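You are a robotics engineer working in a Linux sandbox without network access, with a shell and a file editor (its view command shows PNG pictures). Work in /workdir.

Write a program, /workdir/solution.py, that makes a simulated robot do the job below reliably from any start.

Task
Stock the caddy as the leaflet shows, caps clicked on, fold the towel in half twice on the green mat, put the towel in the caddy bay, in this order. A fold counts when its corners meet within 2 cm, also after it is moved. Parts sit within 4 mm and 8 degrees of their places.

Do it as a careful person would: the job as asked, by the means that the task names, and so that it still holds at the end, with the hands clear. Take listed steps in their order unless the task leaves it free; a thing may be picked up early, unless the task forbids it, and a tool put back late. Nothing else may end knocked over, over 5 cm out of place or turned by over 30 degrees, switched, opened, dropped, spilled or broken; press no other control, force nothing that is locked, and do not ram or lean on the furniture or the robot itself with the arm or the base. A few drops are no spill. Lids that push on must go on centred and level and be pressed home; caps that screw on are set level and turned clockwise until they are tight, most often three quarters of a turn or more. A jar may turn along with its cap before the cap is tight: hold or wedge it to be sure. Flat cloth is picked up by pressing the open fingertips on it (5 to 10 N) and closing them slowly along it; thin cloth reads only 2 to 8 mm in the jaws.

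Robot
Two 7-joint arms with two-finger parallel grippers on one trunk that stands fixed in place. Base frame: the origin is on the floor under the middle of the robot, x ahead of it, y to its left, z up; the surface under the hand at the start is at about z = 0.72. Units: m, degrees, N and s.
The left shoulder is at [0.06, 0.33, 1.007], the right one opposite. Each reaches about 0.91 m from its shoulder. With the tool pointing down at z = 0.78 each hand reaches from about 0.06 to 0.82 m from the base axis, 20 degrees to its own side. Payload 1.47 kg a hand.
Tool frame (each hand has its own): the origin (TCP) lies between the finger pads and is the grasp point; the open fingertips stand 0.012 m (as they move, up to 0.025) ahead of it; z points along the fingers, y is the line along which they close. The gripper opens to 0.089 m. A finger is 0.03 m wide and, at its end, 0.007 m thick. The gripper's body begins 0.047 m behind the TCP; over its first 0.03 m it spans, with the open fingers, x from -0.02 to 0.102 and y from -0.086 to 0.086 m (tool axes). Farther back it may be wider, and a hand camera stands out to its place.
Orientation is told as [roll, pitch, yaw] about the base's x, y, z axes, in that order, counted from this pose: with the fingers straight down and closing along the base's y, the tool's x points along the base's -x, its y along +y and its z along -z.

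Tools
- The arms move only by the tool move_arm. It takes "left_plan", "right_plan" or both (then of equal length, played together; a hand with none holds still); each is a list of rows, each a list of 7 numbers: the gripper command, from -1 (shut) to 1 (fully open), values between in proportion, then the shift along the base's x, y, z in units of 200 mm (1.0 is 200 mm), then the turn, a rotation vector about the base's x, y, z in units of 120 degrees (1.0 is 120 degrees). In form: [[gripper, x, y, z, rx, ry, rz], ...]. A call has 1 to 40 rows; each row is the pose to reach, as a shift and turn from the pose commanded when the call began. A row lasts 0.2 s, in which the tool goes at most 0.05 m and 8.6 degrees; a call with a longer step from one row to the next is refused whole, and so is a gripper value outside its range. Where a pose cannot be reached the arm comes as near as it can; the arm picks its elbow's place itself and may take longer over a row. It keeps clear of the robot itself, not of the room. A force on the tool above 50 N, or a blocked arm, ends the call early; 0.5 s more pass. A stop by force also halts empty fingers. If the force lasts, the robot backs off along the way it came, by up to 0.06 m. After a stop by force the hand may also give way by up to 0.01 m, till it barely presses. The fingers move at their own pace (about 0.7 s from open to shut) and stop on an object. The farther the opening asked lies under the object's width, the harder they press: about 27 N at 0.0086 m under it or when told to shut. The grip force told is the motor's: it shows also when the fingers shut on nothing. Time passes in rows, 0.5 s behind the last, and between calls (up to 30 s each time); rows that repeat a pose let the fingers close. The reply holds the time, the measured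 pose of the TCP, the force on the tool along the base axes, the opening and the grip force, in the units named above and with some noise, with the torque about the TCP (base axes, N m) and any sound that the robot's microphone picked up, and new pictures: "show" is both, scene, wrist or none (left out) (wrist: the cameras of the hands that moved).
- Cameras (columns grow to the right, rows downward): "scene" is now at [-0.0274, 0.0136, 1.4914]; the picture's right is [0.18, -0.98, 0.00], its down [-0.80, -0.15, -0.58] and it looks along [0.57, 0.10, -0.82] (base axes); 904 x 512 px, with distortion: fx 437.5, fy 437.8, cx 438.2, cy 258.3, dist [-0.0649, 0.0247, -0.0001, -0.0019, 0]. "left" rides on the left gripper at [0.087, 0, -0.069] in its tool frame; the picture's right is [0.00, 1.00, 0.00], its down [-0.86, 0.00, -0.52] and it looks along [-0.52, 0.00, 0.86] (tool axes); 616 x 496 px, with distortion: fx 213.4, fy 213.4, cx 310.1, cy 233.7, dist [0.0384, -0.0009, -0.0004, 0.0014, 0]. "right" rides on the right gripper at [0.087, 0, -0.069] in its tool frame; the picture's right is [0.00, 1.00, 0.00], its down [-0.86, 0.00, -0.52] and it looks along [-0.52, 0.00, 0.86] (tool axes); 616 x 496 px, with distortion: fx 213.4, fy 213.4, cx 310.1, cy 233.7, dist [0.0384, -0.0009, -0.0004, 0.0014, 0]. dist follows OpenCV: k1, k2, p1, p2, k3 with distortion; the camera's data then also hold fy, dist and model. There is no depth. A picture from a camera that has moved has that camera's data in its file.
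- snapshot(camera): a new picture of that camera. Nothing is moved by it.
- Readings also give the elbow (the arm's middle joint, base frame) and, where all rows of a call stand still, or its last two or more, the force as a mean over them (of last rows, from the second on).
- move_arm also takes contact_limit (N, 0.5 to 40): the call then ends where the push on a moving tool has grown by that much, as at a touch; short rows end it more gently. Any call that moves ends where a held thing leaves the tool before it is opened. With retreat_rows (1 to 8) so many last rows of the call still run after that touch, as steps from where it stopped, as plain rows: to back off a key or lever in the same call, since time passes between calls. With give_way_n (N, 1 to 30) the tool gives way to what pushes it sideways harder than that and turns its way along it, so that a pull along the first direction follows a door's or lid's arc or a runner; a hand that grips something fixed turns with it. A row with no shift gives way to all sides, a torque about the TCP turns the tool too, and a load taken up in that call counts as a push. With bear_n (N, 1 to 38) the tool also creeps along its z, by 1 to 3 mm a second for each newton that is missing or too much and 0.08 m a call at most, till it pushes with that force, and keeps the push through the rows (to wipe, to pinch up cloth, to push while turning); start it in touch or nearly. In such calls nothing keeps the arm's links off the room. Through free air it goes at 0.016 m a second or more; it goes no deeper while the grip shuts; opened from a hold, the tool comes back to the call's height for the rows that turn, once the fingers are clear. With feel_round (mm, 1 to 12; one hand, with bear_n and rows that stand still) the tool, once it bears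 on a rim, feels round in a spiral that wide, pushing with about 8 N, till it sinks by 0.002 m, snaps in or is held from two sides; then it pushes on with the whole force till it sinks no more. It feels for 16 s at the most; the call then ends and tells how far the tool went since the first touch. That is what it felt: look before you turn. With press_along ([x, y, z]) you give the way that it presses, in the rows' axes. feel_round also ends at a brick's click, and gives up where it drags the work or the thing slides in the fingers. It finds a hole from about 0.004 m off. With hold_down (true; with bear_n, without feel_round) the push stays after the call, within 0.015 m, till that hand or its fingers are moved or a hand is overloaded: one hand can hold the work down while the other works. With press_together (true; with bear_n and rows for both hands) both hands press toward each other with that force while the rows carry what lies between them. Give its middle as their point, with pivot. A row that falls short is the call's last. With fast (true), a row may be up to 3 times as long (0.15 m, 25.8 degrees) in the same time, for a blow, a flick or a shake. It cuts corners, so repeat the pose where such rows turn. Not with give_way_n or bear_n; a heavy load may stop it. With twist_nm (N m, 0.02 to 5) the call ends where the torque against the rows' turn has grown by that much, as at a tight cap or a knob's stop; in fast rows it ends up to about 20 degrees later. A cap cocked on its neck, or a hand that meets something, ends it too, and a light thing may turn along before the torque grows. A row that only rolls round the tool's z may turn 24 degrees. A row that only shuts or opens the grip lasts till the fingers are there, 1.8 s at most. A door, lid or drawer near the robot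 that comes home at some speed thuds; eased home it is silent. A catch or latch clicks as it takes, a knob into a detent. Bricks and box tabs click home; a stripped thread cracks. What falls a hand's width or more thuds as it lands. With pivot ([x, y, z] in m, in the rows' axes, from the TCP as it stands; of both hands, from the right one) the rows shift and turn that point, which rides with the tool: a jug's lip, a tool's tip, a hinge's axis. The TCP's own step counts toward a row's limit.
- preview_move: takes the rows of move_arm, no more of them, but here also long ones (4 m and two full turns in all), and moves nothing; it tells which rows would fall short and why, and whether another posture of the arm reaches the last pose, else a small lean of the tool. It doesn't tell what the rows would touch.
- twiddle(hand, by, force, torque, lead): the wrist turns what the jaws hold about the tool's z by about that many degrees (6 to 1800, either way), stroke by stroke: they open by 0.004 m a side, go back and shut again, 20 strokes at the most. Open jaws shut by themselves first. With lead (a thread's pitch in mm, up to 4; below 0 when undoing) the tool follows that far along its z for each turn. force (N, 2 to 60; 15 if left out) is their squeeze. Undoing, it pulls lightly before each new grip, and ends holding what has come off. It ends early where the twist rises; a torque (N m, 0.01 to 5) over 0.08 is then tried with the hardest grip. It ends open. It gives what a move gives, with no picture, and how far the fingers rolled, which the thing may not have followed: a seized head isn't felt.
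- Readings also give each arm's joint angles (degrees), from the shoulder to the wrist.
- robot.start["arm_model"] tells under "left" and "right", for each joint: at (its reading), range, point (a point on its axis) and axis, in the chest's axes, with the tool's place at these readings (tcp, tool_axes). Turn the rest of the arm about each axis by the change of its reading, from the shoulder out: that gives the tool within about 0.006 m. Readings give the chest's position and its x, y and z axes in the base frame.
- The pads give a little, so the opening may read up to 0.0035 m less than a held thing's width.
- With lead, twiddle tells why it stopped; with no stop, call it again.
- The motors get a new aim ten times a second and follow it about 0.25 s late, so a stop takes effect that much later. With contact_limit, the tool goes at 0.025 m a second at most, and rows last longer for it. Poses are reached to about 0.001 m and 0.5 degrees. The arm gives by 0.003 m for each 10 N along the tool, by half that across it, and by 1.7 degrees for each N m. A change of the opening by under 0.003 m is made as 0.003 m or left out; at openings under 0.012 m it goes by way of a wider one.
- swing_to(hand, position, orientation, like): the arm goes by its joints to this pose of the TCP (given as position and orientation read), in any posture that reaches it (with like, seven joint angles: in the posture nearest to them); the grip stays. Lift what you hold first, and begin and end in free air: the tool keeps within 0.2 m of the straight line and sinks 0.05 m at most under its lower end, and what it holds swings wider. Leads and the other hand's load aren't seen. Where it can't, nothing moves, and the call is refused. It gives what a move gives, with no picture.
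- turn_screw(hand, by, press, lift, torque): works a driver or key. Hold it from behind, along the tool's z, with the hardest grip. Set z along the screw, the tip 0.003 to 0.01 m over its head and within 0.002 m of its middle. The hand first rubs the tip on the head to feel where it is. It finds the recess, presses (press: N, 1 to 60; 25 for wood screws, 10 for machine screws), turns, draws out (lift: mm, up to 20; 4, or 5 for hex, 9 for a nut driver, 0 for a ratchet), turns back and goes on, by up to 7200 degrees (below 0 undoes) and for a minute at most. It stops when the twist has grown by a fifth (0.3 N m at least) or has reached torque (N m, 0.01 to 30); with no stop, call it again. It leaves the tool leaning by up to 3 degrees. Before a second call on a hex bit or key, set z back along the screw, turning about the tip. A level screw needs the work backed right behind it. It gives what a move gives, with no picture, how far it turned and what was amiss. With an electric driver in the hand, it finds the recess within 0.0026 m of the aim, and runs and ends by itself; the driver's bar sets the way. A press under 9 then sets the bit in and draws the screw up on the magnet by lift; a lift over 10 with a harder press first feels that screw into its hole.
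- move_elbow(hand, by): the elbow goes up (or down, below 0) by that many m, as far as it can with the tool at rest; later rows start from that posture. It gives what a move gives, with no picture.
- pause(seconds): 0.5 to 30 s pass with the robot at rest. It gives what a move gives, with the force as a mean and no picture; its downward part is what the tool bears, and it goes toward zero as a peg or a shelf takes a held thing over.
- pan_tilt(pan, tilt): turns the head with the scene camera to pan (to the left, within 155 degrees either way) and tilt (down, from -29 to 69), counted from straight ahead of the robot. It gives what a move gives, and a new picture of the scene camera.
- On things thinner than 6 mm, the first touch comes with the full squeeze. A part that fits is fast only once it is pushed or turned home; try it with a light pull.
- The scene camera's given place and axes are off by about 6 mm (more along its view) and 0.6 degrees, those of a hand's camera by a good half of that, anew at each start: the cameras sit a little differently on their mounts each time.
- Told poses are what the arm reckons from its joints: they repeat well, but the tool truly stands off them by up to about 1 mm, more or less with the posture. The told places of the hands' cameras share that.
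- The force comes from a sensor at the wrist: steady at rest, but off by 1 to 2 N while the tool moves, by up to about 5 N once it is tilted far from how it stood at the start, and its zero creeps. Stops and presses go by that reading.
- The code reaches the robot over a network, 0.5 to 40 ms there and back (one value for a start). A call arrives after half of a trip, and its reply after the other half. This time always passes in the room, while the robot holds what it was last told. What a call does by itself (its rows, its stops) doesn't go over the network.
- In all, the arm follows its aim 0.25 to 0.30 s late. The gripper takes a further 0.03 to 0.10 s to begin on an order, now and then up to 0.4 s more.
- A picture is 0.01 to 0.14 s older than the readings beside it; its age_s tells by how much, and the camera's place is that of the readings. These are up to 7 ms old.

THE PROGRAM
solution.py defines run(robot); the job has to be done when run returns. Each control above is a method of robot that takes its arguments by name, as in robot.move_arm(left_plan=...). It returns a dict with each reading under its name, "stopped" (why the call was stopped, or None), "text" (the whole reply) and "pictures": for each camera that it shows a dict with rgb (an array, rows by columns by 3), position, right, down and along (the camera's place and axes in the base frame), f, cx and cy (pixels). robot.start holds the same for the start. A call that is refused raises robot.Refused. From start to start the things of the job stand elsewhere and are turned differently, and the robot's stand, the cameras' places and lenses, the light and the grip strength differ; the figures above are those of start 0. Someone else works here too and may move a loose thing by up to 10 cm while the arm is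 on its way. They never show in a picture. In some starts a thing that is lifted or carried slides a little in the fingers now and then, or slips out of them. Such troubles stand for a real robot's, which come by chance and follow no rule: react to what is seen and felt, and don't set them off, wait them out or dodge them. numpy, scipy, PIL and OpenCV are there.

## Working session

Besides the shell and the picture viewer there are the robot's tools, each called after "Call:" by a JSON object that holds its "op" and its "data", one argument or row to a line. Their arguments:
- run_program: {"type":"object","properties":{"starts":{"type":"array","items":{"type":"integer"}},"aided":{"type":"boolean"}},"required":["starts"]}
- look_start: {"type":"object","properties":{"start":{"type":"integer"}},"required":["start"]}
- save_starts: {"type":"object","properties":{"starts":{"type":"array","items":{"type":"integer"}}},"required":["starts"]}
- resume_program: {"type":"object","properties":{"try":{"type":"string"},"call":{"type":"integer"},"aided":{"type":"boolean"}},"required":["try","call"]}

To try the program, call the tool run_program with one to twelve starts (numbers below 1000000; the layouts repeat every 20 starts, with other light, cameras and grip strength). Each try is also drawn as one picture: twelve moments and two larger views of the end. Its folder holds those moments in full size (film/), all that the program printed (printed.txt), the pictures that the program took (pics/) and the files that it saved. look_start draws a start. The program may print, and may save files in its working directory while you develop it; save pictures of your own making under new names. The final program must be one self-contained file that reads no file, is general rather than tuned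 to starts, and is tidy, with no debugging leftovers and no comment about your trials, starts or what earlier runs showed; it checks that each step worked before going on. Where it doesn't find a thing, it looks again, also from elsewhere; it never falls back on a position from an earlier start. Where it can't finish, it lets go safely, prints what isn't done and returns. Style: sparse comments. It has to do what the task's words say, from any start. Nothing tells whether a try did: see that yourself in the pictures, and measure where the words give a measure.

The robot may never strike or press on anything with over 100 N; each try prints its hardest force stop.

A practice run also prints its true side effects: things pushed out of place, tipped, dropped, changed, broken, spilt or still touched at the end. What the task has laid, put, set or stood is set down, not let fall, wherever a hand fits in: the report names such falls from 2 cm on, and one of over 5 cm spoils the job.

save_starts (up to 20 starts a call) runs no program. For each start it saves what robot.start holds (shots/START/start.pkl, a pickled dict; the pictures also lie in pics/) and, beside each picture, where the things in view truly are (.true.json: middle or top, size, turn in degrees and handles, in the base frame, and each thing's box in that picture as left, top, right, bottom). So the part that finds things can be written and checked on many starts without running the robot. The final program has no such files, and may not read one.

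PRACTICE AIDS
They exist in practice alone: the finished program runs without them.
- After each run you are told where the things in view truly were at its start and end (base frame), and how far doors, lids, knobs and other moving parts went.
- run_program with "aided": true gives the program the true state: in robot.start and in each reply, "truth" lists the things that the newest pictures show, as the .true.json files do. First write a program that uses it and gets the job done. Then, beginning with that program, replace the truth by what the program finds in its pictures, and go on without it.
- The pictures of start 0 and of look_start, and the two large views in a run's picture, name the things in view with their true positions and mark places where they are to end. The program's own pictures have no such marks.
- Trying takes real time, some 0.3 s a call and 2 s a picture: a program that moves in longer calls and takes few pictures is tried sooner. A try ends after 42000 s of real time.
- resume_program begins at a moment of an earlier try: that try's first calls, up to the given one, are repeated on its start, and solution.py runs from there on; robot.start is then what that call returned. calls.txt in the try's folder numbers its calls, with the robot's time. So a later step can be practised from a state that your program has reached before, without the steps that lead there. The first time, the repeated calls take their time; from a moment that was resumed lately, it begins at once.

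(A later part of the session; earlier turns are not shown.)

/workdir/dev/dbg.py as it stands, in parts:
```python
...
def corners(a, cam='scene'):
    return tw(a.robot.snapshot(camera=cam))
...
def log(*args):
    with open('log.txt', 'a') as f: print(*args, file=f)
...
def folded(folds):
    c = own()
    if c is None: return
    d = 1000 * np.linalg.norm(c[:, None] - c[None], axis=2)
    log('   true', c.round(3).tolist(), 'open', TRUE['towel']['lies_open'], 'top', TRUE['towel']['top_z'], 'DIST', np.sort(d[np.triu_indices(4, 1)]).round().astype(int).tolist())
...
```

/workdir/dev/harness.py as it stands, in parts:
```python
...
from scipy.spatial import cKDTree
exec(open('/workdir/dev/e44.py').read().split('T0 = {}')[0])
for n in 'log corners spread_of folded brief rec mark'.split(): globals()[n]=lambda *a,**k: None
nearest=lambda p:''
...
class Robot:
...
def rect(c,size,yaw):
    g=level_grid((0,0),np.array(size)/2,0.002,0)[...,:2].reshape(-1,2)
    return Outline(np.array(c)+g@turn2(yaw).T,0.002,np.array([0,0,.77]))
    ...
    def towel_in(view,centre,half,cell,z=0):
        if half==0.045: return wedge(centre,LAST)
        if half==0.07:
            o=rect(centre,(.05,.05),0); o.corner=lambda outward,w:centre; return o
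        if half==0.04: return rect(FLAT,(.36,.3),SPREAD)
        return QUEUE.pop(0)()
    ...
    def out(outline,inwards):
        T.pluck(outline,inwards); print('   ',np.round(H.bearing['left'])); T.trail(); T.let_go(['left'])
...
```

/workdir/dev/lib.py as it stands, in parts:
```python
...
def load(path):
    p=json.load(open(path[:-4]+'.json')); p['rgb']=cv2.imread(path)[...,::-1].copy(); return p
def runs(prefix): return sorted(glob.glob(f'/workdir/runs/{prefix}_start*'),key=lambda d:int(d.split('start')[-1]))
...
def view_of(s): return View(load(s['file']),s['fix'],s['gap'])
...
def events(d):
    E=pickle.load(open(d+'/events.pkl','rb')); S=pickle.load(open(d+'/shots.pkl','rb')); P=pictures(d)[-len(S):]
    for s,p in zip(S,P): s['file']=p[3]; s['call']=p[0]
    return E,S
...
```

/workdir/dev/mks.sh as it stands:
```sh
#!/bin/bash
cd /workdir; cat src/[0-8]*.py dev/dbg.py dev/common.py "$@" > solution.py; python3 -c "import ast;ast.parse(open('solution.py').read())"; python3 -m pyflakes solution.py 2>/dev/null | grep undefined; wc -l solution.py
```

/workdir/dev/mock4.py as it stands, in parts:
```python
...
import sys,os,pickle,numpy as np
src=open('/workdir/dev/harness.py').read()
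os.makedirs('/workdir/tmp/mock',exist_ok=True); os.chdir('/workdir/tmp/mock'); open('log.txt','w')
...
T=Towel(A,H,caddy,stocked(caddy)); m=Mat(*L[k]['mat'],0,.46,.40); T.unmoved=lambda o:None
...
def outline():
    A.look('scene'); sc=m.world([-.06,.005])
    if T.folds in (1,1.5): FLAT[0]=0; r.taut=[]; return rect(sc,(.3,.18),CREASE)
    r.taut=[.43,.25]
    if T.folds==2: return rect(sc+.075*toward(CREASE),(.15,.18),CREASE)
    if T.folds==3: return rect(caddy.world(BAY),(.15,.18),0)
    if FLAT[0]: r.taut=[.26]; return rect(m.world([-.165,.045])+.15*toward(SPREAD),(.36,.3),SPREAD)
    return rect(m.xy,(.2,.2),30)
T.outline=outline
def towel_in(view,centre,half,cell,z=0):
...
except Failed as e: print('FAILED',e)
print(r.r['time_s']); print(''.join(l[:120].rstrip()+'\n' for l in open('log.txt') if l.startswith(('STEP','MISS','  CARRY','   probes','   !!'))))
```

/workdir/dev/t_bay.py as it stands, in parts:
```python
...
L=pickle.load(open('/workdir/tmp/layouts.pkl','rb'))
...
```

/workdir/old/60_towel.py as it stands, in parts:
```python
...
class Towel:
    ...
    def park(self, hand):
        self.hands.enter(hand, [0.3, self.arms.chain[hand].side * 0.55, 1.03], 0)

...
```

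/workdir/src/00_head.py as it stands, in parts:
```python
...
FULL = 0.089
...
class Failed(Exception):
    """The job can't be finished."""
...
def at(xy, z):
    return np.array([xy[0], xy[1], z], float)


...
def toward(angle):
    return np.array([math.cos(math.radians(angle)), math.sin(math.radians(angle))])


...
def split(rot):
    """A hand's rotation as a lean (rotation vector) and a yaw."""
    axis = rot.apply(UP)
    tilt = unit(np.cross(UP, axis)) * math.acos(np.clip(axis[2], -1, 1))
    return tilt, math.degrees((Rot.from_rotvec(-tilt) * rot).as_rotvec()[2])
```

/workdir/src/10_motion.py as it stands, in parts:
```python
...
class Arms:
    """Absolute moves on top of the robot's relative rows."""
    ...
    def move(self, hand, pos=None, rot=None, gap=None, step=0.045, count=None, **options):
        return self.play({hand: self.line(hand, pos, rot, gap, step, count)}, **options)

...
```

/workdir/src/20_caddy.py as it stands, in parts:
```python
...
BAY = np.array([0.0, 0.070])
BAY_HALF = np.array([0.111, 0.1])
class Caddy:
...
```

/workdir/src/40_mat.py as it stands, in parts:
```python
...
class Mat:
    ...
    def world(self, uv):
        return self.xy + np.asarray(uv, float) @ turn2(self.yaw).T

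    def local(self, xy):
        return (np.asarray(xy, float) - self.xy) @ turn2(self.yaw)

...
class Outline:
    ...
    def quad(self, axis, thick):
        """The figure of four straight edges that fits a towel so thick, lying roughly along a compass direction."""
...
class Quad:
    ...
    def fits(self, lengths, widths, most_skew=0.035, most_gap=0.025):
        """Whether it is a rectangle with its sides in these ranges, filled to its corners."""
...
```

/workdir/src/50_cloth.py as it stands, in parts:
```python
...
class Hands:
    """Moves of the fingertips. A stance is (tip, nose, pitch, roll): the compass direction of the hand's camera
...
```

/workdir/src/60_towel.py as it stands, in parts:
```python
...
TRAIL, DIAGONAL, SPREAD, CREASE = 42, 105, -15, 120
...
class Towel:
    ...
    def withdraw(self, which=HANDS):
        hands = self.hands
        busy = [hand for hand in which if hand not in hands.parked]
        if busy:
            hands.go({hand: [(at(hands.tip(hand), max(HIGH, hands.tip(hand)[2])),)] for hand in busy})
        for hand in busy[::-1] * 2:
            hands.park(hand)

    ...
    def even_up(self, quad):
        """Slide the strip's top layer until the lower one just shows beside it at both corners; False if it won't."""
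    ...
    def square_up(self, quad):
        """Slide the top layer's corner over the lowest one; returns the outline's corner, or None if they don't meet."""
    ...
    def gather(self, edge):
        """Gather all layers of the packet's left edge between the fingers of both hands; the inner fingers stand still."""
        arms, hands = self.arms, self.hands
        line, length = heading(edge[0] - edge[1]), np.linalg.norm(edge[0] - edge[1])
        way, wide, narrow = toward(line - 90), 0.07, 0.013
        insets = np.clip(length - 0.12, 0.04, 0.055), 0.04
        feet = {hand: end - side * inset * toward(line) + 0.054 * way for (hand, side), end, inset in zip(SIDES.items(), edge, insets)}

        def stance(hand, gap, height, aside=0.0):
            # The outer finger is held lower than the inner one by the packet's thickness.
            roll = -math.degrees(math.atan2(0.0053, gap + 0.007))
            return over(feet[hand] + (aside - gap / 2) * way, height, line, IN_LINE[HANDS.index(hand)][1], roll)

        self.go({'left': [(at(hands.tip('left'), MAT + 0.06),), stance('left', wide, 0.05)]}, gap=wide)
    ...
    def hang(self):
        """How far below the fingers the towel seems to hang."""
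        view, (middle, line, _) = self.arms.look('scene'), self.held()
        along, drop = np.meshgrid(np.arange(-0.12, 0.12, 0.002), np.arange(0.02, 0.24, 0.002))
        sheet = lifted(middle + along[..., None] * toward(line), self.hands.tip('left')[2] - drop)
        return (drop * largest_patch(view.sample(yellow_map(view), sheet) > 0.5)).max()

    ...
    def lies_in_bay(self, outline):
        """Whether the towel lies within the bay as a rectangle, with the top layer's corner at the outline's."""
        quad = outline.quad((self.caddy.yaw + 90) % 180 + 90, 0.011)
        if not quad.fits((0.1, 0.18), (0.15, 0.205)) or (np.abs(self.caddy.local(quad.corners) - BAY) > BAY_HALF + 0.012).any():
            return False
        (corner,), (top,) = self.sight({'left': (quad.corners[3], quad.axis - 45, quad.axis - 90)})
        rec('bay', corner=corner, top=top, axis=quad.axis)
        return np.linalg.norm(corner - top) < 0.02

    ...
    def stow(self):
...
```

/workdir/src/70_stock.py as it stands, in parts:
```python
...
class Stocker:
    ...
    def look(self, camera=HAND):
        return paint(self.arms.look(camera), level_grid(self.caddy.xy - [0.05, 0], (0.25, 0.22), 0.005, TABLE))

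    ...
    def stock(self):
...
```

```bash
cd /workdir; sed -i 's/insets = np.clip(length - 0.12, 0.04, 0.055), 0.04/insets = np.clip(length - 0.11, 0.045, 0.055), 0.045/' src/60_towel.py
cat > dev/e50.py <<'E'

UNTIL = 820
_opp = Towel.opposite_corners
def _opposite(self):
    if self.arms.reply['time_s'] > UNTIL: raise Failed('time')
    return _opp(self)
Towel.opposite_corners = _opposite
_adv2 = Towel.advance
def _advance2(self):
    if self.arms.reply['time_s'] > UNTIL + 480: raise Failed('time')
    return _adv2(self)
Towel.advance = _advance2

def run(robot):
    a = Arms(robot); H = Hands(a)
    H.park('left')
    S = Stocker(a, H)
    try:
        S.stock()
    except Failed as e:
        print('FAILED', e); log('FAILED', e)
    except Exception:
        log(traceback.format_exc()); print('CRASH in stock')
    log('STOCKED', a.reply['time_s'])
    a.move('right', at(a.aim['right'][0], 1.0), gap=FULL)
    H.park('right')
    try:
        Towel(a, H, S.caddy, list(S.bodies.values())).stow()
        log('DONE')
    except Failed as e:
        log('FAILED', e)
    except Exception:
        log(traceback.format_exc()); print('CRASH in towel')
    a.look('scene'); log('END', a.reply['time_s']); folded(2)
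E
python3 - <<'E'
p='/workdir/dev/mock4.py'; s=open(p).read()
s=s.replace("    if T.folds==2: return","    if T.folds==2 and BAYED[0]: BAYED[0]=0; return rect(caddy.world(BAY),(.15,.18 if np.random.rand()<.5 else .1),0)\n    if T.folds==2: return")
s=s.replace("T.outline=outline","""T.outline=outline; BAYED=[0]; UNTIL=3000
def carry(*a):
    BAYED[0]=Towel.carry(T,*a); return BAYED[0]
T.carry=carry; T.hang=lambda: (Towel.hang(T),np.random.rand()*.25)[1]
top_corner0=top_corner
def top_corner(view,c,o,k):
    top_corner0(view,c,o,k); return c-np.random.rand()*.012*toward(o)*(np.random.rand()<.8)
opening0=A.opening
A.opening=lambda h: .01 if opening0(h)<.004 and sys._getframe(1).f_code.co_name=='<genexpr>' and sys._getframe(2).f_code.co_name=='gather' and np.random.rand()<.3 else opening0(h)""")
s=s.replace("'  CARRY','   probes'","'   hang','   BAY'")
open(p,'w').write(s)
E
dev/mks.sh dev/ev.py dev/e50.py; for k in 0 6 10 17; do python3 dev/mock4.py $k 2>&1 | tail -22 | cut -c1-110 | tr '\n' '|' ; echo; done; python3 dev/mock2.py 3 2>&1 | tail -3; sed -n 90,130p dev/harness.py
```

```text
2198 solution.py
STEP 1967.300000000009 folds 0|   !! 1990.1000000000092 [''] [[31, -6, -3, 121, 0, 65, -151], [80, -31, -48, 124, -23, 79, -139]]|STEP 2003.1000000000092 folds 1|STEP 2054.3000000000097 folds 2|   hang 2089.3000000000093 [7, 10, 10, 11, 12, 14] z [2, 3, 3, 1] [0.003, 0.003] {'drop': 0.128}|STEP 2109.000000000008 folds 2|   !! 2177.5000000000086 [''] [[31, -6, -3, 121, 0, 65, -151], [80, -31, -48, 124, -23, 79, -139]]|   !! 2200.6000000000085 [''] [[31, -6, -3, 121, 0, 65, -151], [80, -31, -48, 124, -23, 79, -139]]|STEP 2228.8000000000084 folds 0|   !! 2251.600000000008 [''] [[31, -6, -3, 121, 0, 65, -151], [80, -31, -48, 124, -23, 79, -139]]|STEP 2264.600000000008 folds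 1|STEP 2325.1000000000067 folds 2|   hang 2350.8000000000065 [7, 10, 10, 11, 12, 14] z [2, 3, 3, 1] [0.003, 0.003] {'drop': 0.048}|STEP 2370.5000000000055 folds 2|   !! 2439.000000000006 [''] [[31, -6, -3, 121, 0, 65, -151], [80, -31, -48, 124, -23, 79, -139]]|   !! 2462.100000000006 [''] [[31, -6, -3, 121, 0, 65, -151], [80, -31, -48, 124, -23, 79, -139]]|STEP 2490.3000000000056 folds 0|   !! 2513.1000000000054 [''] [[31, -6, -3, 121, 0, 65, -151], [80, -31, -48, 124, -23, 79, -139]]|STEP 2526.1000000000054 folds 1|STEP 2586.600000000004 folds 2|MISSED 2630.0000000000036 the fingers did not get all layers||
   hang 2036.4000000000087 [7, 10, 10, 11, 12, 14] z [1, 3, 3, 1] [0.003, 0.003] {'drop': 0.028}|STEP 2056.1000000000085 folds 2|   !! 2125.0000000000095 [''] [[31, -6, -3, 121, 0, 65, -151], [80, -31, -48, 124, -23, 79, -139]]|   !! 2148.500000000009 [''] [[31, -6, -3, 121, 0, 65, -151], [80, -31, -48, 124, -23, 79, -139]]|STEP 2176.700000000009 folds 0|   !! 2199.5000000000086 [''] [[31, -6, -3, 121, 0, 65, -151], [80, -31, -48, 124, -23, 79, -139]]|STEP 2212.5000000000086 folds 1|STEP 2263.7000000000075 folds 2|MISSED 2297.8000000000075 the fingers did not get all layers|STEP 2302.5000000000073 folds 2|   hang 2346.6000000000067 [7, 10, 10, 11, 12, 14] z [1, 3, 3, 1] [0.003, 0.003] {'drop': 0.079}|STEP 2366.3000000000056 folds 2|   !! 2435.2000000000066 [''] [[31, -6, -3, 121, 0, 65, -151], [80, -31, -48, 124, -23, 79, -139]]|   !! 2458.700000000006 [''] [[31, -6, -3, 121, 0, 65, -151], [80, -31, -48, 124, -23, 79, -139]]|STEP 2486.900000000006 folds 0|   !! 2509.7000000000057 [''] [[31, -6, -3, 121, 0, 65, -151], [80, -31, -48, 124, -23, 79, -139]]|STEP 2522.7000000000057 folds 1|STEP 2573.9000000000046 folds 2|   hang 2618.000000000004 [7, 10, 10, 11, 12, 14] z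 [1, 3, 3, 1] [0.003, 0.003] {'drop': 0.172}|   !! 2684.5000000000045 [''] [[31, -6, -3, 121, 0, 65, -151], [80, -31, -48, 124, -23, 79, -139]]|   !! 2707.6000000000045 [''] [[31, -6, -3, 121, 0, 65, -151], [80, -31, -48, 124, -23, 79, -139]]||
   !! 2057.1000000000095 [''] [[31, -6, -3, 121, 0, 65, -151], [80, -31, -48, 124, -23, 79, -139]]|   !! 2080.600000000009 [''] [[31, -6, -3, 121, 0, 65, -151], [80, -31, -48, 124, -23, 79, -139]]|STEP 2108.800000000009 folds 0|   !! 2131.800000000009 [''] [[31, -6, -3, 121, 0, 65, -151], [80, -31, -48, 124, -23, 79, -139]]|STEP 2144.800000000009 folds 1|STEP 2196.0000000000077 folds 2|   hang 2231.0000000000073 [7, 10, 10, 11, 12, 14] z [2, 3, 3, 1] [0.003, 0.003] {'drop': 0.003}|STEP 2250.700000000006 folds 2|   !! 2319.800000000007 [''] [[31, -6, -3, 121, 0, 65, -151], [80, -31, -48, 124, -23, 79, -139]]|   !! 2343.3000000000065 [''] [[31, -6, -3, 121, 0, 65, -151], [80, -31, -48, 124, -23, 79, -139]]|STEP 2371.5000000000064 folds 0|   !! 2394.5000000000064 [''] [[31, -6, -3, 121, 0, 65, -151], [80, -31, -48, 124, -23, 79, -139]]|STEP 2407.5000000000064 folds 1|STEP 2458.7000000000053 folds 2|   hang 2503.0000000000045 [7, 10, 10, 11, 12, 14] z [2, 3, 3, 1] [0.003, 0.003] {'drop': 0.101}|STEP 2522.7000000000035 folds 2|   !! 2591.8000000000043 [''] [[31, -6, -3, 121, 0, 65, -151], [80, -31, -48, 124, -23, 79, -139]]|   !! 2614.900000000004 [''] [[31, -6, -3, 121, 0, 65, -151], [80, -31, -48, 124, -23, 79, -139]]|STEP 2643.100000000004 folds 0|   !! 2666.100000000004 [''] [[31, -6, -3, 121, 0, 65, -151], [80, -31, -48, 124, -23, 79, -139]]|STEP 2679.100000000004 folds 1||
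   hang 1976.9000000000076 [7, 10, 10, 11, 12, 14] z [1, 3, 3, 1] [0.003, 0.003] {'drop': 0.029}|STEP 1996.6000000000079 folds 2|   !! 2064.7000000000085 [''] [[31, -6, -3, 121, 0, 65, -151], [80, -31, -48, 124, -23, 79, -139]]|   !! 2087.8000000000084 [''] [[31, -6, -3, 121, 0, 65, -151], [80, -31, -48, 124, -23, 79, -139]]|STEP 2116.000000000008 folds 0|   !! 2138.4000000000083 [''] [[31, -6, -3, 121, 0, 65, -151], [80, -31, -48, 124, -23, 79, -139]]|STEP 2151.4000000000083 folds 1|STEP 2202.600000000007 folds 2|   hang 2228.300000000007 [7, 10, 10, 11, 12, 14] z [1, 3, 3, 1] [0.003, 0.003] {'drop': 0.238}|   !! 2293.800000000007 [''] [[31, -6, -3, 121, 0, 65, -151], [80, -31, -48, 124, -23, 79, -139]]|   !! 2316.900000000007 [''] [[31, -6, -3, 121, 0, 65, -151], [80, -31, -48, 124, -23, 79, -139]]|STEP 2345.1000000000067 folds 0|   !! 2367.500000000007 [''] [[31, -6, -3, 121, 0, 65, -151], [80, -31, -48, 124, -23, 79, -139]]|STEP 2380.500000000007 folds 1|STEP 2431.7000000000057 folds 2|   hang 2457.4000000000055 [7, 10, 10, 11, 12, 14] z [1, 3, 3, 1] [0.003, 0.003] {'drop': 0.133}|STEP 2477.1000000000045 folds 2|   !! 2545.200000000005 [''] [[31, -6, -3, 121, 0, 65, -151], [80, -31, -48, 124, -23, 79, -139]]|   !! 2568.3000000000047 [''] [[31, -6, -3, 121, 0, 65, -151], [80, -31, -48, 124, -23, 79, -139]]|STEP 2596.5000000000045 folds 0|   !! 2618.9000000000046 [''] [[31, -6, -3, 121, 0, 65, -151], [80, -31, -48, 124, -23, 79, -139]]||
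Looking again: the fingers caught no cloth.
Looking again: the fingers caught no cloth.
Looking again: the fingers caught no cloth.
        c=(H.tip('right')[:2]+H.tip('left')[:2])/2+.21*toward(DIAGONAL+90)
        return Outline(np.vstack([wedge(c+s*.04*toward(DIAGONAL),DIAGONAL-90-5*s).points for s in (-1,1)]),.002,np.array([0,0,.77]))
    tail=lambda:wedge(m.world([-.225,-.2])+.1*toward(42),42)
    def whole(hand,outline,inwards):
        sc=[0.05*(hand=='left'),0.05*(hand=='right')]
        globals()['seam']=lambda *a: sc.pop(0)
        T.scoop('left',T.loose_tip(outline)); T.opposite_corners(); T.short_edge(); T.lay_out()
    FLAT=m.world([-.165,.045])+.15*toward(SPREAD)
    sc=m.world(globals().get('STRIP',[-0.06,0.005]))
    packet=rect(sc+.075*toward(CREASE),(.15,.18),CREASE)
    def carry(f):
        q=packet.quad(CREASE,0); globals()['own']=lambda:lifted(np.array([q.corners[3]]*3+[q.corners[3]-.015*toward(CREASE)]),MAT); K=groom(T,q); g=T.carry(q,K); T.withdraw(['right']); T.sight({'left':(*g,g[1]-180)})
    def al():
        q=rect(sc,(.3,.18),CREASE).quad(CREASE,0); globals()['own']=lambda:lifted(np.array([*q.corners[[3,2]],q.corners[3],q.corners[2]+.03*toward(30)]),MAT); align(T,q)
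    def out(outline,inwards):
        T.pluck(outline,inwards); print('   ',np.round(H.bearing['left'])); T.trail(); T.let_go(['left'])
    for name,taut,queue,f in (('open',[.43,.25],[tail]*3+[apex],lambda:whole('right',rect(m.world([-.03,0.03]),(.2,.2),30),range(-120,121,15))),
        ('openl',[.43,.25],[tail]*3+[apex],lambda:whole('left',packet,[CREASE-225])),
        ('bay',[],[tail],lambda:out(rect(caddy.world(BAY),(.15,.18),0),[-45,0,-90])),
        ('once',[.26],[],lambda:T.fold_once(rect(FLAT,(.36,.3),SPREAD).quad(SPREAD,0))),
        ('twice',[],[],lambda:T.fold_twice(rect(sc,(.3,.18),CREASE).quad(CREASE,0))),
        ('align',[],[],al),('carry',[],[],lambda:carry(0))):
        if name not in STEPS: continue
        r.rows=[]; r.taut=taut; QUEUE=queue; t0=r.r['time_s']
        try: f(); T.withdraw()
        except Missed as e: print('MISSED',e); T.holding=set(); T.withdraw()
        show(k,name,judge(A,r.rows,bodies,caddy),r.r['time_s']-t0)
```

```bash
cd /workdir; sed -i 's/% 180 + 90, 0.011)/% 180 + 90, 0.005)/' src/60_towel.py; cd dev; cat > t55.py <<'E'
exec(open('/workdir/dev/lib.py').read())
log=lambda *a: print('     ',*a[2:],end=' ')
for d in runs(sys.argv[1]):
    E,S=events(d)
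    if any(e['tag']=='released' for e in E):
        st=pickle.load(open(d+'/states.pkl','rb'))[-1]; cad=Caddy(*st['caddy']); m=Mat(*st['mat']); v=view_of(S[-1])
        q=towel_in(v,m.world([0,-.2]),(.3,.44),.002).quad((cad.yaw+90)%180+90,.005)
        print(d[-3:],q.fits((0.1, 0.18), (0.15, 0.205)),(np.abs(cad.local(q.corners) - BAY) - BAY_HALF).max().round(3),(q.corners[3]-np.array(S[-1]['truth']['towel']['own_corners'])[:,:2].mean(0)).round(3))
E
python3 t55.py 044; cd ..; python3 - <<'E'
p='/workdir/dev/harness.py'; s=open(p).read()
s=s.replace("exec(open('/workdir/dev/e44.py').read().split('T0 = {}')[0])\n","top_corner=lambda v,c,o,k: c-0.012*toward(o+30)\n")
a=s.index("    def carry(f):"); b=s.index("    def out(outline")
s=s[:a]+"""    def carry(f):
        q=packet.quad(CREASE,0); T.lowest=q.corners[3]; T.square_up(q); T.hang=lambda:0; T.carry(q,q.corners[3]); T.withdraw(); T.lies_in_bay(rect(caddy.world(BAY),(.15,.18),0))
    def al(): T.even_up(rect(sc,(.3,.18),CREASE).quad(CREASE,0))
"""+s[b:]
s=s.replace("[-45,0,-90]","-45")
open(p,'w').write(s)
E
cd dev; python3 harness.py "STEPS='align,twice,carry,bay'" 0 2 6 9 10 17 | cut -c1-230; cd ..; dev/mks.sh dev/ev.py dev/e50.py;  python3 dev/mock4.py 2 2>&1 | grep -v '!!' | tail -5
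```

```text
      sides [0.126 0.201 0.179 0.147] skew 0.036 gaps [0.004 0.001 0.017 0.005] filled 0.995 261 False 0.017 [-0.03  -0.005]
      sides [0.198 0.208 0.093 0.149] skew 0.056 gaps [0.009 0.022 0.002 0.001] filled 1.029 262 False 0.047 [-0.033  0.008]
      sides [0.111 0.187 0.156 0.171] skew 0.003 gaps [0.003 0.004 0.006 0.009] filled 1.047 263 True 0.003 [0.005 0.013]
      sides [0.185 0.203 0.091 0.173] skew 0.058 gaps [0.004 0.007 0.    0.004] filled 1.063 264 False 0.032 [-0.015  0.076]
      sides [0.147 0.175 0.157 0.175] skew 0.007 gaps [0.001 0.005 0.009 0.006] filled 1.036 265 True 0.002 [-0.004  0.005]
      sides [0.137 0.175 0.161 0.168] skew 0.010 gaps [0.012 0.001 0.012 0.011] filled 1.046 266 True 0.014 [-0.052  0.059]
      sides [0.156 0.184 0.141 0.172] skew 0.052 gaps [0.002 0.001 0.008 0.008] filled 1.036 268 False 0.019 [-0.026  0.032]
      sides [0.138 0.179 0.127 0.174] skew 0.006 gaps [0.004 0.004 0.004 0.002] filled 1.041 271 True 0.001 [0.005 0.002]
      sides [0.142 0.172 0.131 0.166] skew 0.002 gaps [0.013 0.001 0.002 0.001] filled 1.043 273 True -0.012 [0.003 0.007]
      sides [0.15  0.234 0.232 0.153] skew 0.130 gaps [0.014 0.006 0.045 0.001] filled 0.990 277 False 0.062 [-0.028 -0.034]
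    [-45.  25.   0.]
 0 bay     t 29 hand  465 arm  480 part  118 caddy   11 j7 136 j4  57 ik   0 j6  65 tiltl  25 tiltr   0 caddy@l[6,-28,1]
 0 twice   t 43 hand   85 arm  174 part  198 caddy   21 j7 133 j4  38 ik   0 j6  40 tiltl   5 tiltr  49 caddy@r[-5,-15,1]
 0 align   t 60 hand  125 arm  267 part  198 caddy   63 j7  43 j4  55 ik   0 j6  40 tiltl  10 tiltr  37
 0 carry   t 73 hand   11 arm  168 part   21 caddy   21 j7 121 j4  42 ik   0 j6  40 tiltl  26 tiltr  49 part@r[9,-37,5] caddy@l[1,-32,5] hand@r[4,-15,20]
    [-45.  25.   0.]
 2 bay     t 29 hand  346 arm  385 part  120 caddy   11 j7 128 j4  54 ik   0 j6  64 tiltl  25 tiltr   0 caddy@l[6,-31,1]
 2 twice   t 43 hand   85 arm  194 part  231 caddy   34 j7 162 j4  76 ik   0 j6  40 tiltl   5 tiltr  45
 2 align   t 60 hand  125 arm  267 part  263 caddy   96 j7  57 j4  57 ik   0 j6  40 tiltl  10 tiltr  35
 2 carry   t 73 hand    9 arm  167 part   21 caddy   21 j7 130 j4  55 ik   0 j6  43 tiltl  28 tiltr  47 part@r[10,-40,5] caddy@l[1,-35,5] hand@r[12,-25,19]
    [-45.  25.   0.]
 6 bay     t 29 hand  313 arm  401 part  120 caddy   10 j7 120 j4  43 ik   0 j6  72 tiltl  30 tiltr   0 caddy@l[4,-29,1]
 6 twice   t 43 hand   69 arm  211 part  214 caddy   18 j7 123 j4  58 ik   0 j6  71 tiltl   5 tiltr  45 caddy@r[-5,-15,1]
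 6 align   t 60 hand  125 arm  267 part  252 caddy   80 j7  68 j4  57 ik   0 j6  40 tiltl  10 tiltr  35
 6 carry   t 73 hand    9 arm  167 part   21 caddy   17 j7 131 j4  42 ik   0 j6  40 tiltl  47 tiltr  47 part@r[8,-38,5] caddy@l[0,-33,5] hand@r[3,-15,20]
    [45. 25.  0.]
 9 bay     t 31 hand  244 arm  296 part   28 caddy   20 j7 129 j4  46 ik   0 j6  66 tiltl  32 tiltr   0 part@l[4,-46,1] caddy@l[4,-46,1]
 9 twice   t 43 hand   85 arm  191 part   48 caddy   33 j7 160 j4  72 ik   0 j6  40 tiltl   5 tiltr  45
 9 align   t 60 hand  125 arm  267 part   73 caddy  100 j7  54 j4  57 ik   0 j6  40 tiltl  10 tiltr  35
 9 carry   t 74 hand   10 arm  168 part  -31 caddy   17 j7 139 j4  51 ik   0 j6  40 tiltl  38 tiltr  47 part@l[3,-47,2] caddy@l[-1,-50,5] hand@r[9,-35,19]
    [-45.  25.   0.]
10 bay     t 29 hand  437 arm  501 part  120 caddy   11 j7 131 j4  55 ik   0 j6  65 tiltl  30 tiltr   0 caddy@l[7,-29,1]
10 twice   t 43 hand   85 arm  178 part  214 caddy   35 j7 125 j4  41 ik   0 j6  58 tiltl   5 tiltr  46
10 align   t 58 hand  129 arm  269 part  227 caddy   76 j7  43 j4  30 ik   0 j6  40 tiltl  10 tiltr  46
10 carry   t 73 hand   12 arm  169 part   24 caddy   20 j7 120 j4  42 ik   0 j6  45 tiltl  39 tiltr  48 part@r[12,-38,7] caddy@l[2,-33,5] hand@r[5,-38,3]
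    [-45.  25.   0.]
17 bay     t 29 hand  232 arm  289 part  120 caddy   11 j7 116 j4  44 ik   0 j6  71 tiltl  25 tiltr   0 caddy@l[6,-30,1]
17 twice   t 43 hand   85 arm  231 part  217 caddy   29 j7 144 j4  73 ik   0 j6  86 tiltl   5 tiltr  45 caddy@r[-5,-15,1]
17 align   t 60 hand  125 arm  267 part  254 caddy   82 j7  97 j4  77 ik   0 j6  40 tiltl  10 tiltr  35
17 carry   t 73 hand   10 arm  167 part   21 caddy   18 j7 138 j4  50 ik   0 j6  40 tiltl  39 tiltr  47 part@r[10,-39,5] caddy@l[1,-33,5] hand@r[4,-16,20]
2198 solution.py
STEP 221.29999999999993 folds 2
   hang 246.99999999999991 [7, 10, 10, 11, 12, 14] z [2, 3, 3, 1] [0.003, 0.003] {'drop': 0.034}
STEP 266.6999999999999 folds 2
   BAY 271.39999999999986 plies [[-10, 10], [-10, 10], [0, 10]] z [2, 3, 3, 1] max 14 seen top [-68, 421] corner [-68, 4
```

```bash
cd /workdir; cat dev/t_bay2.py; sed -n 1,40p src/35_grips.py; python3 -c "
import pickle;L=pickle.load(open('tmp/layouts.pkl','rb'))
for k in range(20): print(k,[round(float(v),3) for v in L[k]['caddy']],L[k]['mat'])"
```

```text
exec(open('/workdir/dev/t_bay.py').read().split("def ev(")[0])
SET={k:setup(k) for k in range(20)}
def pair3(middle,height,line,span,form):
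    return {h:over(middle+s*toward(line)*span/2,height,line+f[0],f[1],f[2]) for (h,s),f in zip(SIDES.items(),form)}
def skel(h,pos,rot):
    j=A.chain[h].posture(pos,rot,0,bent=10)
    if j is None: return None,999
    p=A.chain[h].forward(np.radians(j))[2]; pts=[p[0],p[3],p[4],p[6],pos+rot.apply(UP)*0.15]
    return np.vstack([np.linspace(a,b,10) for a,b in zip(pts,pts[1:])]),abs(j[6])
def ev(form,k,shift,span=0.102,arms=False):
    caddy,bodies=SET[k]
    across=(caddy.yaw+90)%180; way=toward(across-90)
    out=[1,1,1,1,0,0]
    for s,hh,gap in ((0.03,0.015,0.03),(0.03,0.07,0.03),(-0.03,0.075,0),(-0.075,0.125,0),(-0.1,0.165,0)):
        st=pair3(caddy.world(BAY)+s*way+shift*toward(across),hh,across,span,form); cl={}; sk={}
        for h in HANDS:
            pos,rot=H.pose(h,*st[h]); full=cl[h]=pos+np.vstack(hand_points(gap))@tool_axes(rot).T
            out[1]=min(out[1],*(body_distance(full,b).min() for b in bodies))
            uv=caddy.local(full[:,:2]); outside=np.linalg.norm(np.maximum(np.abs(uv)-CADDY_HALF,0),axis=-1); inside=(BAY_HALF-np.abs(uv-BAY)).min(-1)
            out[2]=min(out[2],np.where(full[:,2]<CADDY_TOP,inside,np.hypot(outside+np.maximum(inside,0),full[:,2]-CADDY_TOP)).min())
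            if arms:
                sk[h],j7=skel(h,pos,rot); out[4]=max(out[4],j7/1000); out[5]=max(out[5],math.degrees(np.linalg.norm(split(rot)[0]))/1000)
                if sk[h] is not None: out[1]=min(out[1],*(body_distance(sk[h][:31],b).min()-0.06 for b in bodies))
        out[0]=min(out[0],cKDTree(cl['left']).query(cl['right'])[0].min())
        if arms and all(v is not None for v in sk.values()): out[3]=min(out[3],cKDTree(sk['left']).query(sk['right'])[0].min())
    return np.array(out)*1000
if __name__=='__main__':
  for ks in ((0,6,14),(9,)):
   for tl in (0,-180):
    for tr in (0,-180):
     def F(x): return ((tl,x[0],x[1]),(tr,x[2],x[3]))
     def f(x):
        e=np.min([ev(F(x),k,x[4]/1000) for k in ks],0)[:3]
        return -(np.minimum(e-[8,0,-8],[16,22,14]).min()+0.1*np.minimum(e,[25,20,10]).sum())+0.05*np.abs(x[:4]).sum()
     r=optimize.differential_evolution(f,[(-55,55),(-30,30),(-55,55),(-30,30),(-18,18)],maxiter=22,popsize=7,seed=1,polish=False)
     print(ks,tl,tr,r.x.round(),[ev(F(r.x),k,r.x[4]/1000,arms=True).round().astype(int).tolist() for k in ks])


# ---------------------------------------------------------------- choosing grips

SPINS = np.arange(-345, 15, 15)
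# Heights over a part's foot at which the fingers may end, best first.
GRIPS = {'can': (0.09, 0.102), 'pot': (0.04, 0.052), 'blue bottle': (0.042, 0.056), 'green bottle': (0.042, 0.056),
         'remover': (0.037, 0.042), 'swab tube': (0.042, 0.058), 'brush': (0.038, 0.058), 'lid': (0.003,),
         'red cap': (0.005, 0.013), 'blue cap': (0.005, 0.013), 'green cap': (0.005, 0.013)}


def finger_reach(gap):
    return math.sqrt(0.05 ** 2 - ((gap - 0.02) / 2) ** 2) - 0.0245


def tool_axes(rot):
    return rot.as_matrix() @ TOOL_AT_REST


def hand_points(gap):
    """Points on the surface of a hand, in tool axes: (fingers, everything else)."""
    tip = finger_reach(gap)
    fingers = [(x, side * (gap / 2 + thick), tip - back) for side in (-1, 1) for x in np.linspace(-0.015, 0.015, 5)
               for back, thick in ((0, 0), (0, 0.007), (0.01, 0.013), (0.02, 0.013), (0.032, 0.013), (0.045, 0.013))]
    elbow = [np.interp(gap, (0, 0.026, 0.05, 0.066, 0.089), values) for values in
             ((0.052, 0.063, 0.074, 0.08, 0.088), (-0.04, -0.047, -0.053, -0.06, -0.071))]
    link = [*np.linspace((gap / 2 + 0.013, tip - 0.03), elbow, 7), *np.linspace(elbow, (0.051, -0.1), 4)[1:]]
    rest = [(x, side * y, z) for y, z in link for side in (-1, 1) for x in (-0.007, 0.007)]
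    rest += [(x, y, -0.047) for x in np.linspace(-0.022, 0.022, 5) for y in np.linspace(-0.051, 0.051, 9)]
    rest += [(side * np.interp(-z, (0.047, 0.11), (0.022, 0.036)), y, z) for side in (-1, 1)
             for y in np.linspace(-0.051, 0.051, 7) for z in np.arange(-0.062, -0.16, -0.015)]
    rest += [(*(0.045 * toward(a)), z) for a in range(0, 360, 30) for z in np.arange(-0.17, -0.27, -0.02)]
    rest += [(x, y, z) for x, z in ((0.05, -0.085), (0.065, -0.08), (0.078, -0.074), (0.09, -0.068), (0.1, -0.068),
                                    (0.111, -0.075), (0.111, -0.09), (0.1, -0.105)) for y in (-0.017, 0, 0.017)]
    return np.array(fingers), np.array(rest)


def room_for(points, bodies, caddy):
    """Least distance of each set of points from the bodies, the caddy and the leaflet that stands behind it."""
    uv = caddy.local(points[..., :2])
0 [0.64, -0.042, -1.0] [0.56, 0.35]
1 [0.688, -0.146, -2.0] [0.61, 0.3]
2 [0.645, -0.17, 2.0] [0.56, 0.25]
3 [0.641, -0.196, -3.0] [0.56, 0.25]
4 [0.712, -0.107, 0.0] [0.61, 0.3]
5 [0.7, -0.185, 1.0] [0.61, 0.25]
6 [0.735, -0.253, 4.0] [0.66, 0.15]
7 [0.694, -0.186, -3.0] [0.61, 0.25]
8 [0.638, -0.165, 2.0] [0.56, 0.25]
9 [0.631, -0.169, 178.0] [0.56, 0.26]
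10 [0.755, -0.104, 1.0] [0.66, 0.3]
11 [0.648, -0.208, -2.0] [0.56, 0.2]
12 [0.65, -0.2, 5.0] [0.56, 0.25]
13 [0.634, -0.146, -4.0] [0.56, 0.25]
14 [0.702, -0.304, 3.0] [0.62, 0.16]
15 [0.651, -0.126, -2.0] [0.56, 0.3]
16 [0.655, -0.183, 1.0] [0.56, 0.25]
17 [0.645, -0.307, 1.0] [0.56, 0.1]
18 [0.634, -0.146, -1.0] [0.56, 0.25]
19 [0.647, -0.253, 1.0] [0.56, 0.2]
```

```bash
cd /workdir/dev; for f in "((0,-34),(0,12))" "((0,-30),(0,18))"; do echo $f; python3 harness.py "STEPS='carry'" "IN_BAY=$f" 0 2 6 10 14 17 | cut -c1-200; done; cat t_bay.py | head -20
```

```text
((0,-34),(0,12))
 0 carry   t 73 hand   25 arm  181 part   17 caddy   21 j7 121 j4  42 ik   0 j6  40 tiltl  34 tiltr  49 part@r[9,-37,5] caddy@l[1,-32,5] hand@r[4,-15,20]
 2 carry   t 73 hand   24 arm  180 part   17 caddy   21 j7 130 j4  55 ik   0 j6  43 tiltl  34 tiltr  47 part@r[10,-40,5] caddy@l[1,-35,5] hand@r[4,-17,20]
 6 carry   t 73 hand   23 arm  178 part   17 caddy   17 j7 131 j4  41 ik   0 j6  41 tiltl  50 tiltr  47 part@r[8,-38,5] caddy@l[0,-33,5] hand@r[3,-15,20]
10 carry   t 73 hand   24 arm  178 part   20 caddy   20 j7 120 j4  42 ik   0 j6  45 tiltl  43 tiltr  48 part@r[12,-38,7] caddy@l[2,-33,5] hand@r[1,-12,20]
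14 carry   t 74 hand   24 arm  180 part   17 caddy   16 j7 135 j4  39 ik   0 j6  46 tiltl  50 tiltr  47 part@r[9,-44,5] caddy@l[0,-39,5] hand@r[3,-18,20]
17 carry   t 73 hand   25 arm  181 part   17 caddy   18 j7 138 j4  49 ik   0 j6  40 tiltl  43 tiltr  47 part@r[10,-39,5] caddy@l[1,-33,5] hand@r[4,-16,20]
((0,-30),(0,18))
 0 carry   t 73 hand   29 arm  182 part    5 caddy   21 j7 121 j4  42 ik   0 j6  40 tiltl  30 tiltr  49 part@r[9,-37,5] caddy@l[1,-32,5] hand@r[4,-15,20]
 2 carry   t 73 hand   28 arm  181 part    5 caddy   21 j7 130 j4  55 ik   0 j6  43 tiltl  31 tiltr  47 part@r[10,-40,5] caddy@l[1,-35,5] hand@r[4,-17,20]
 6 carry   t 73 hand   27 arm  180 part    5 caddy   17 j7 131 j4  41 ik   0 j6  41 tiltl  48 tiltr  47 part@r[8,-38,5] caddy@l[0,-33,5] hand@r[3,-15,20]
10 carry   t 73 hand   28 arm  181 part    9 caddy   20 j7 120 j4  42 ik   0 j6  45 tiltl  41 tiltr  48 part@r[12,-38,7] caddy@l[2,-33,5] hand@r[1,-12,20]
14 carry   t 74 hand   28 arm  181 part    5 caddy   16 j7 135 j4  40 ik   0 j6  48 tiltl  49 tiltr  47 part@r[9,-44,5] caddy@l[0,-39,5] hand@r[3,-18,20]
17 carry   t 73 hand   29 arm  182 part    5 caddy   18 j7 138 j4  49 ik   0 j6  40 tiltl  41 tiltr  47 part@r[10,-39,5] caddy@l[1,-33,5] hand@r[4,-16,20]
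import sys; sys.path.insert(0,'/workdir/dev')
exec(open('/workdir/dev/lib.py').read())
from scipy.spatial import cKDTree
L=pickle.load(open('/workdir/tmp/layouts.pkl','rb'))
S=pickle.load(open('/workdir/shots/0/start.pkl','rb'))
class R: start=S
A=Arms(R); H=Hands(A)
def setup(k):
    caddy=Caddy(*L[k]['caddy']); s=Stocker.__new__(Stocker); s.caddy,s.bodies=caddy,{}
    for n in ORDER: s.bodies[n]=s.seat(n)
    return caddy,list(s.bodies.values())
def ev(x,k,span=0.128):
    caddy,bodies=SET[k]
    across=(caddy.yaw+90)%180; way=toward(across-90)
    out=[1,1,1]
    for s,hh,gap in ((0,0.012,0.024),(0,0.05,0.024),(0.06,0.07,0),(0.1,0.1,0),(0.135,0.14,0)):
        end=caddy.world(BAY)-x[7]/1000*way+x[6]/1000*toward(across)
        st=pair(end+s*way,hh,across,span,(x[:3],x[3:6])); cl={}
        for h in HANDS:
            pos,rot=H.pose(h,*st[h]); full=cl[h]=pos+np.vstack(hand_points(gap))@tool_axes(rot).T
```

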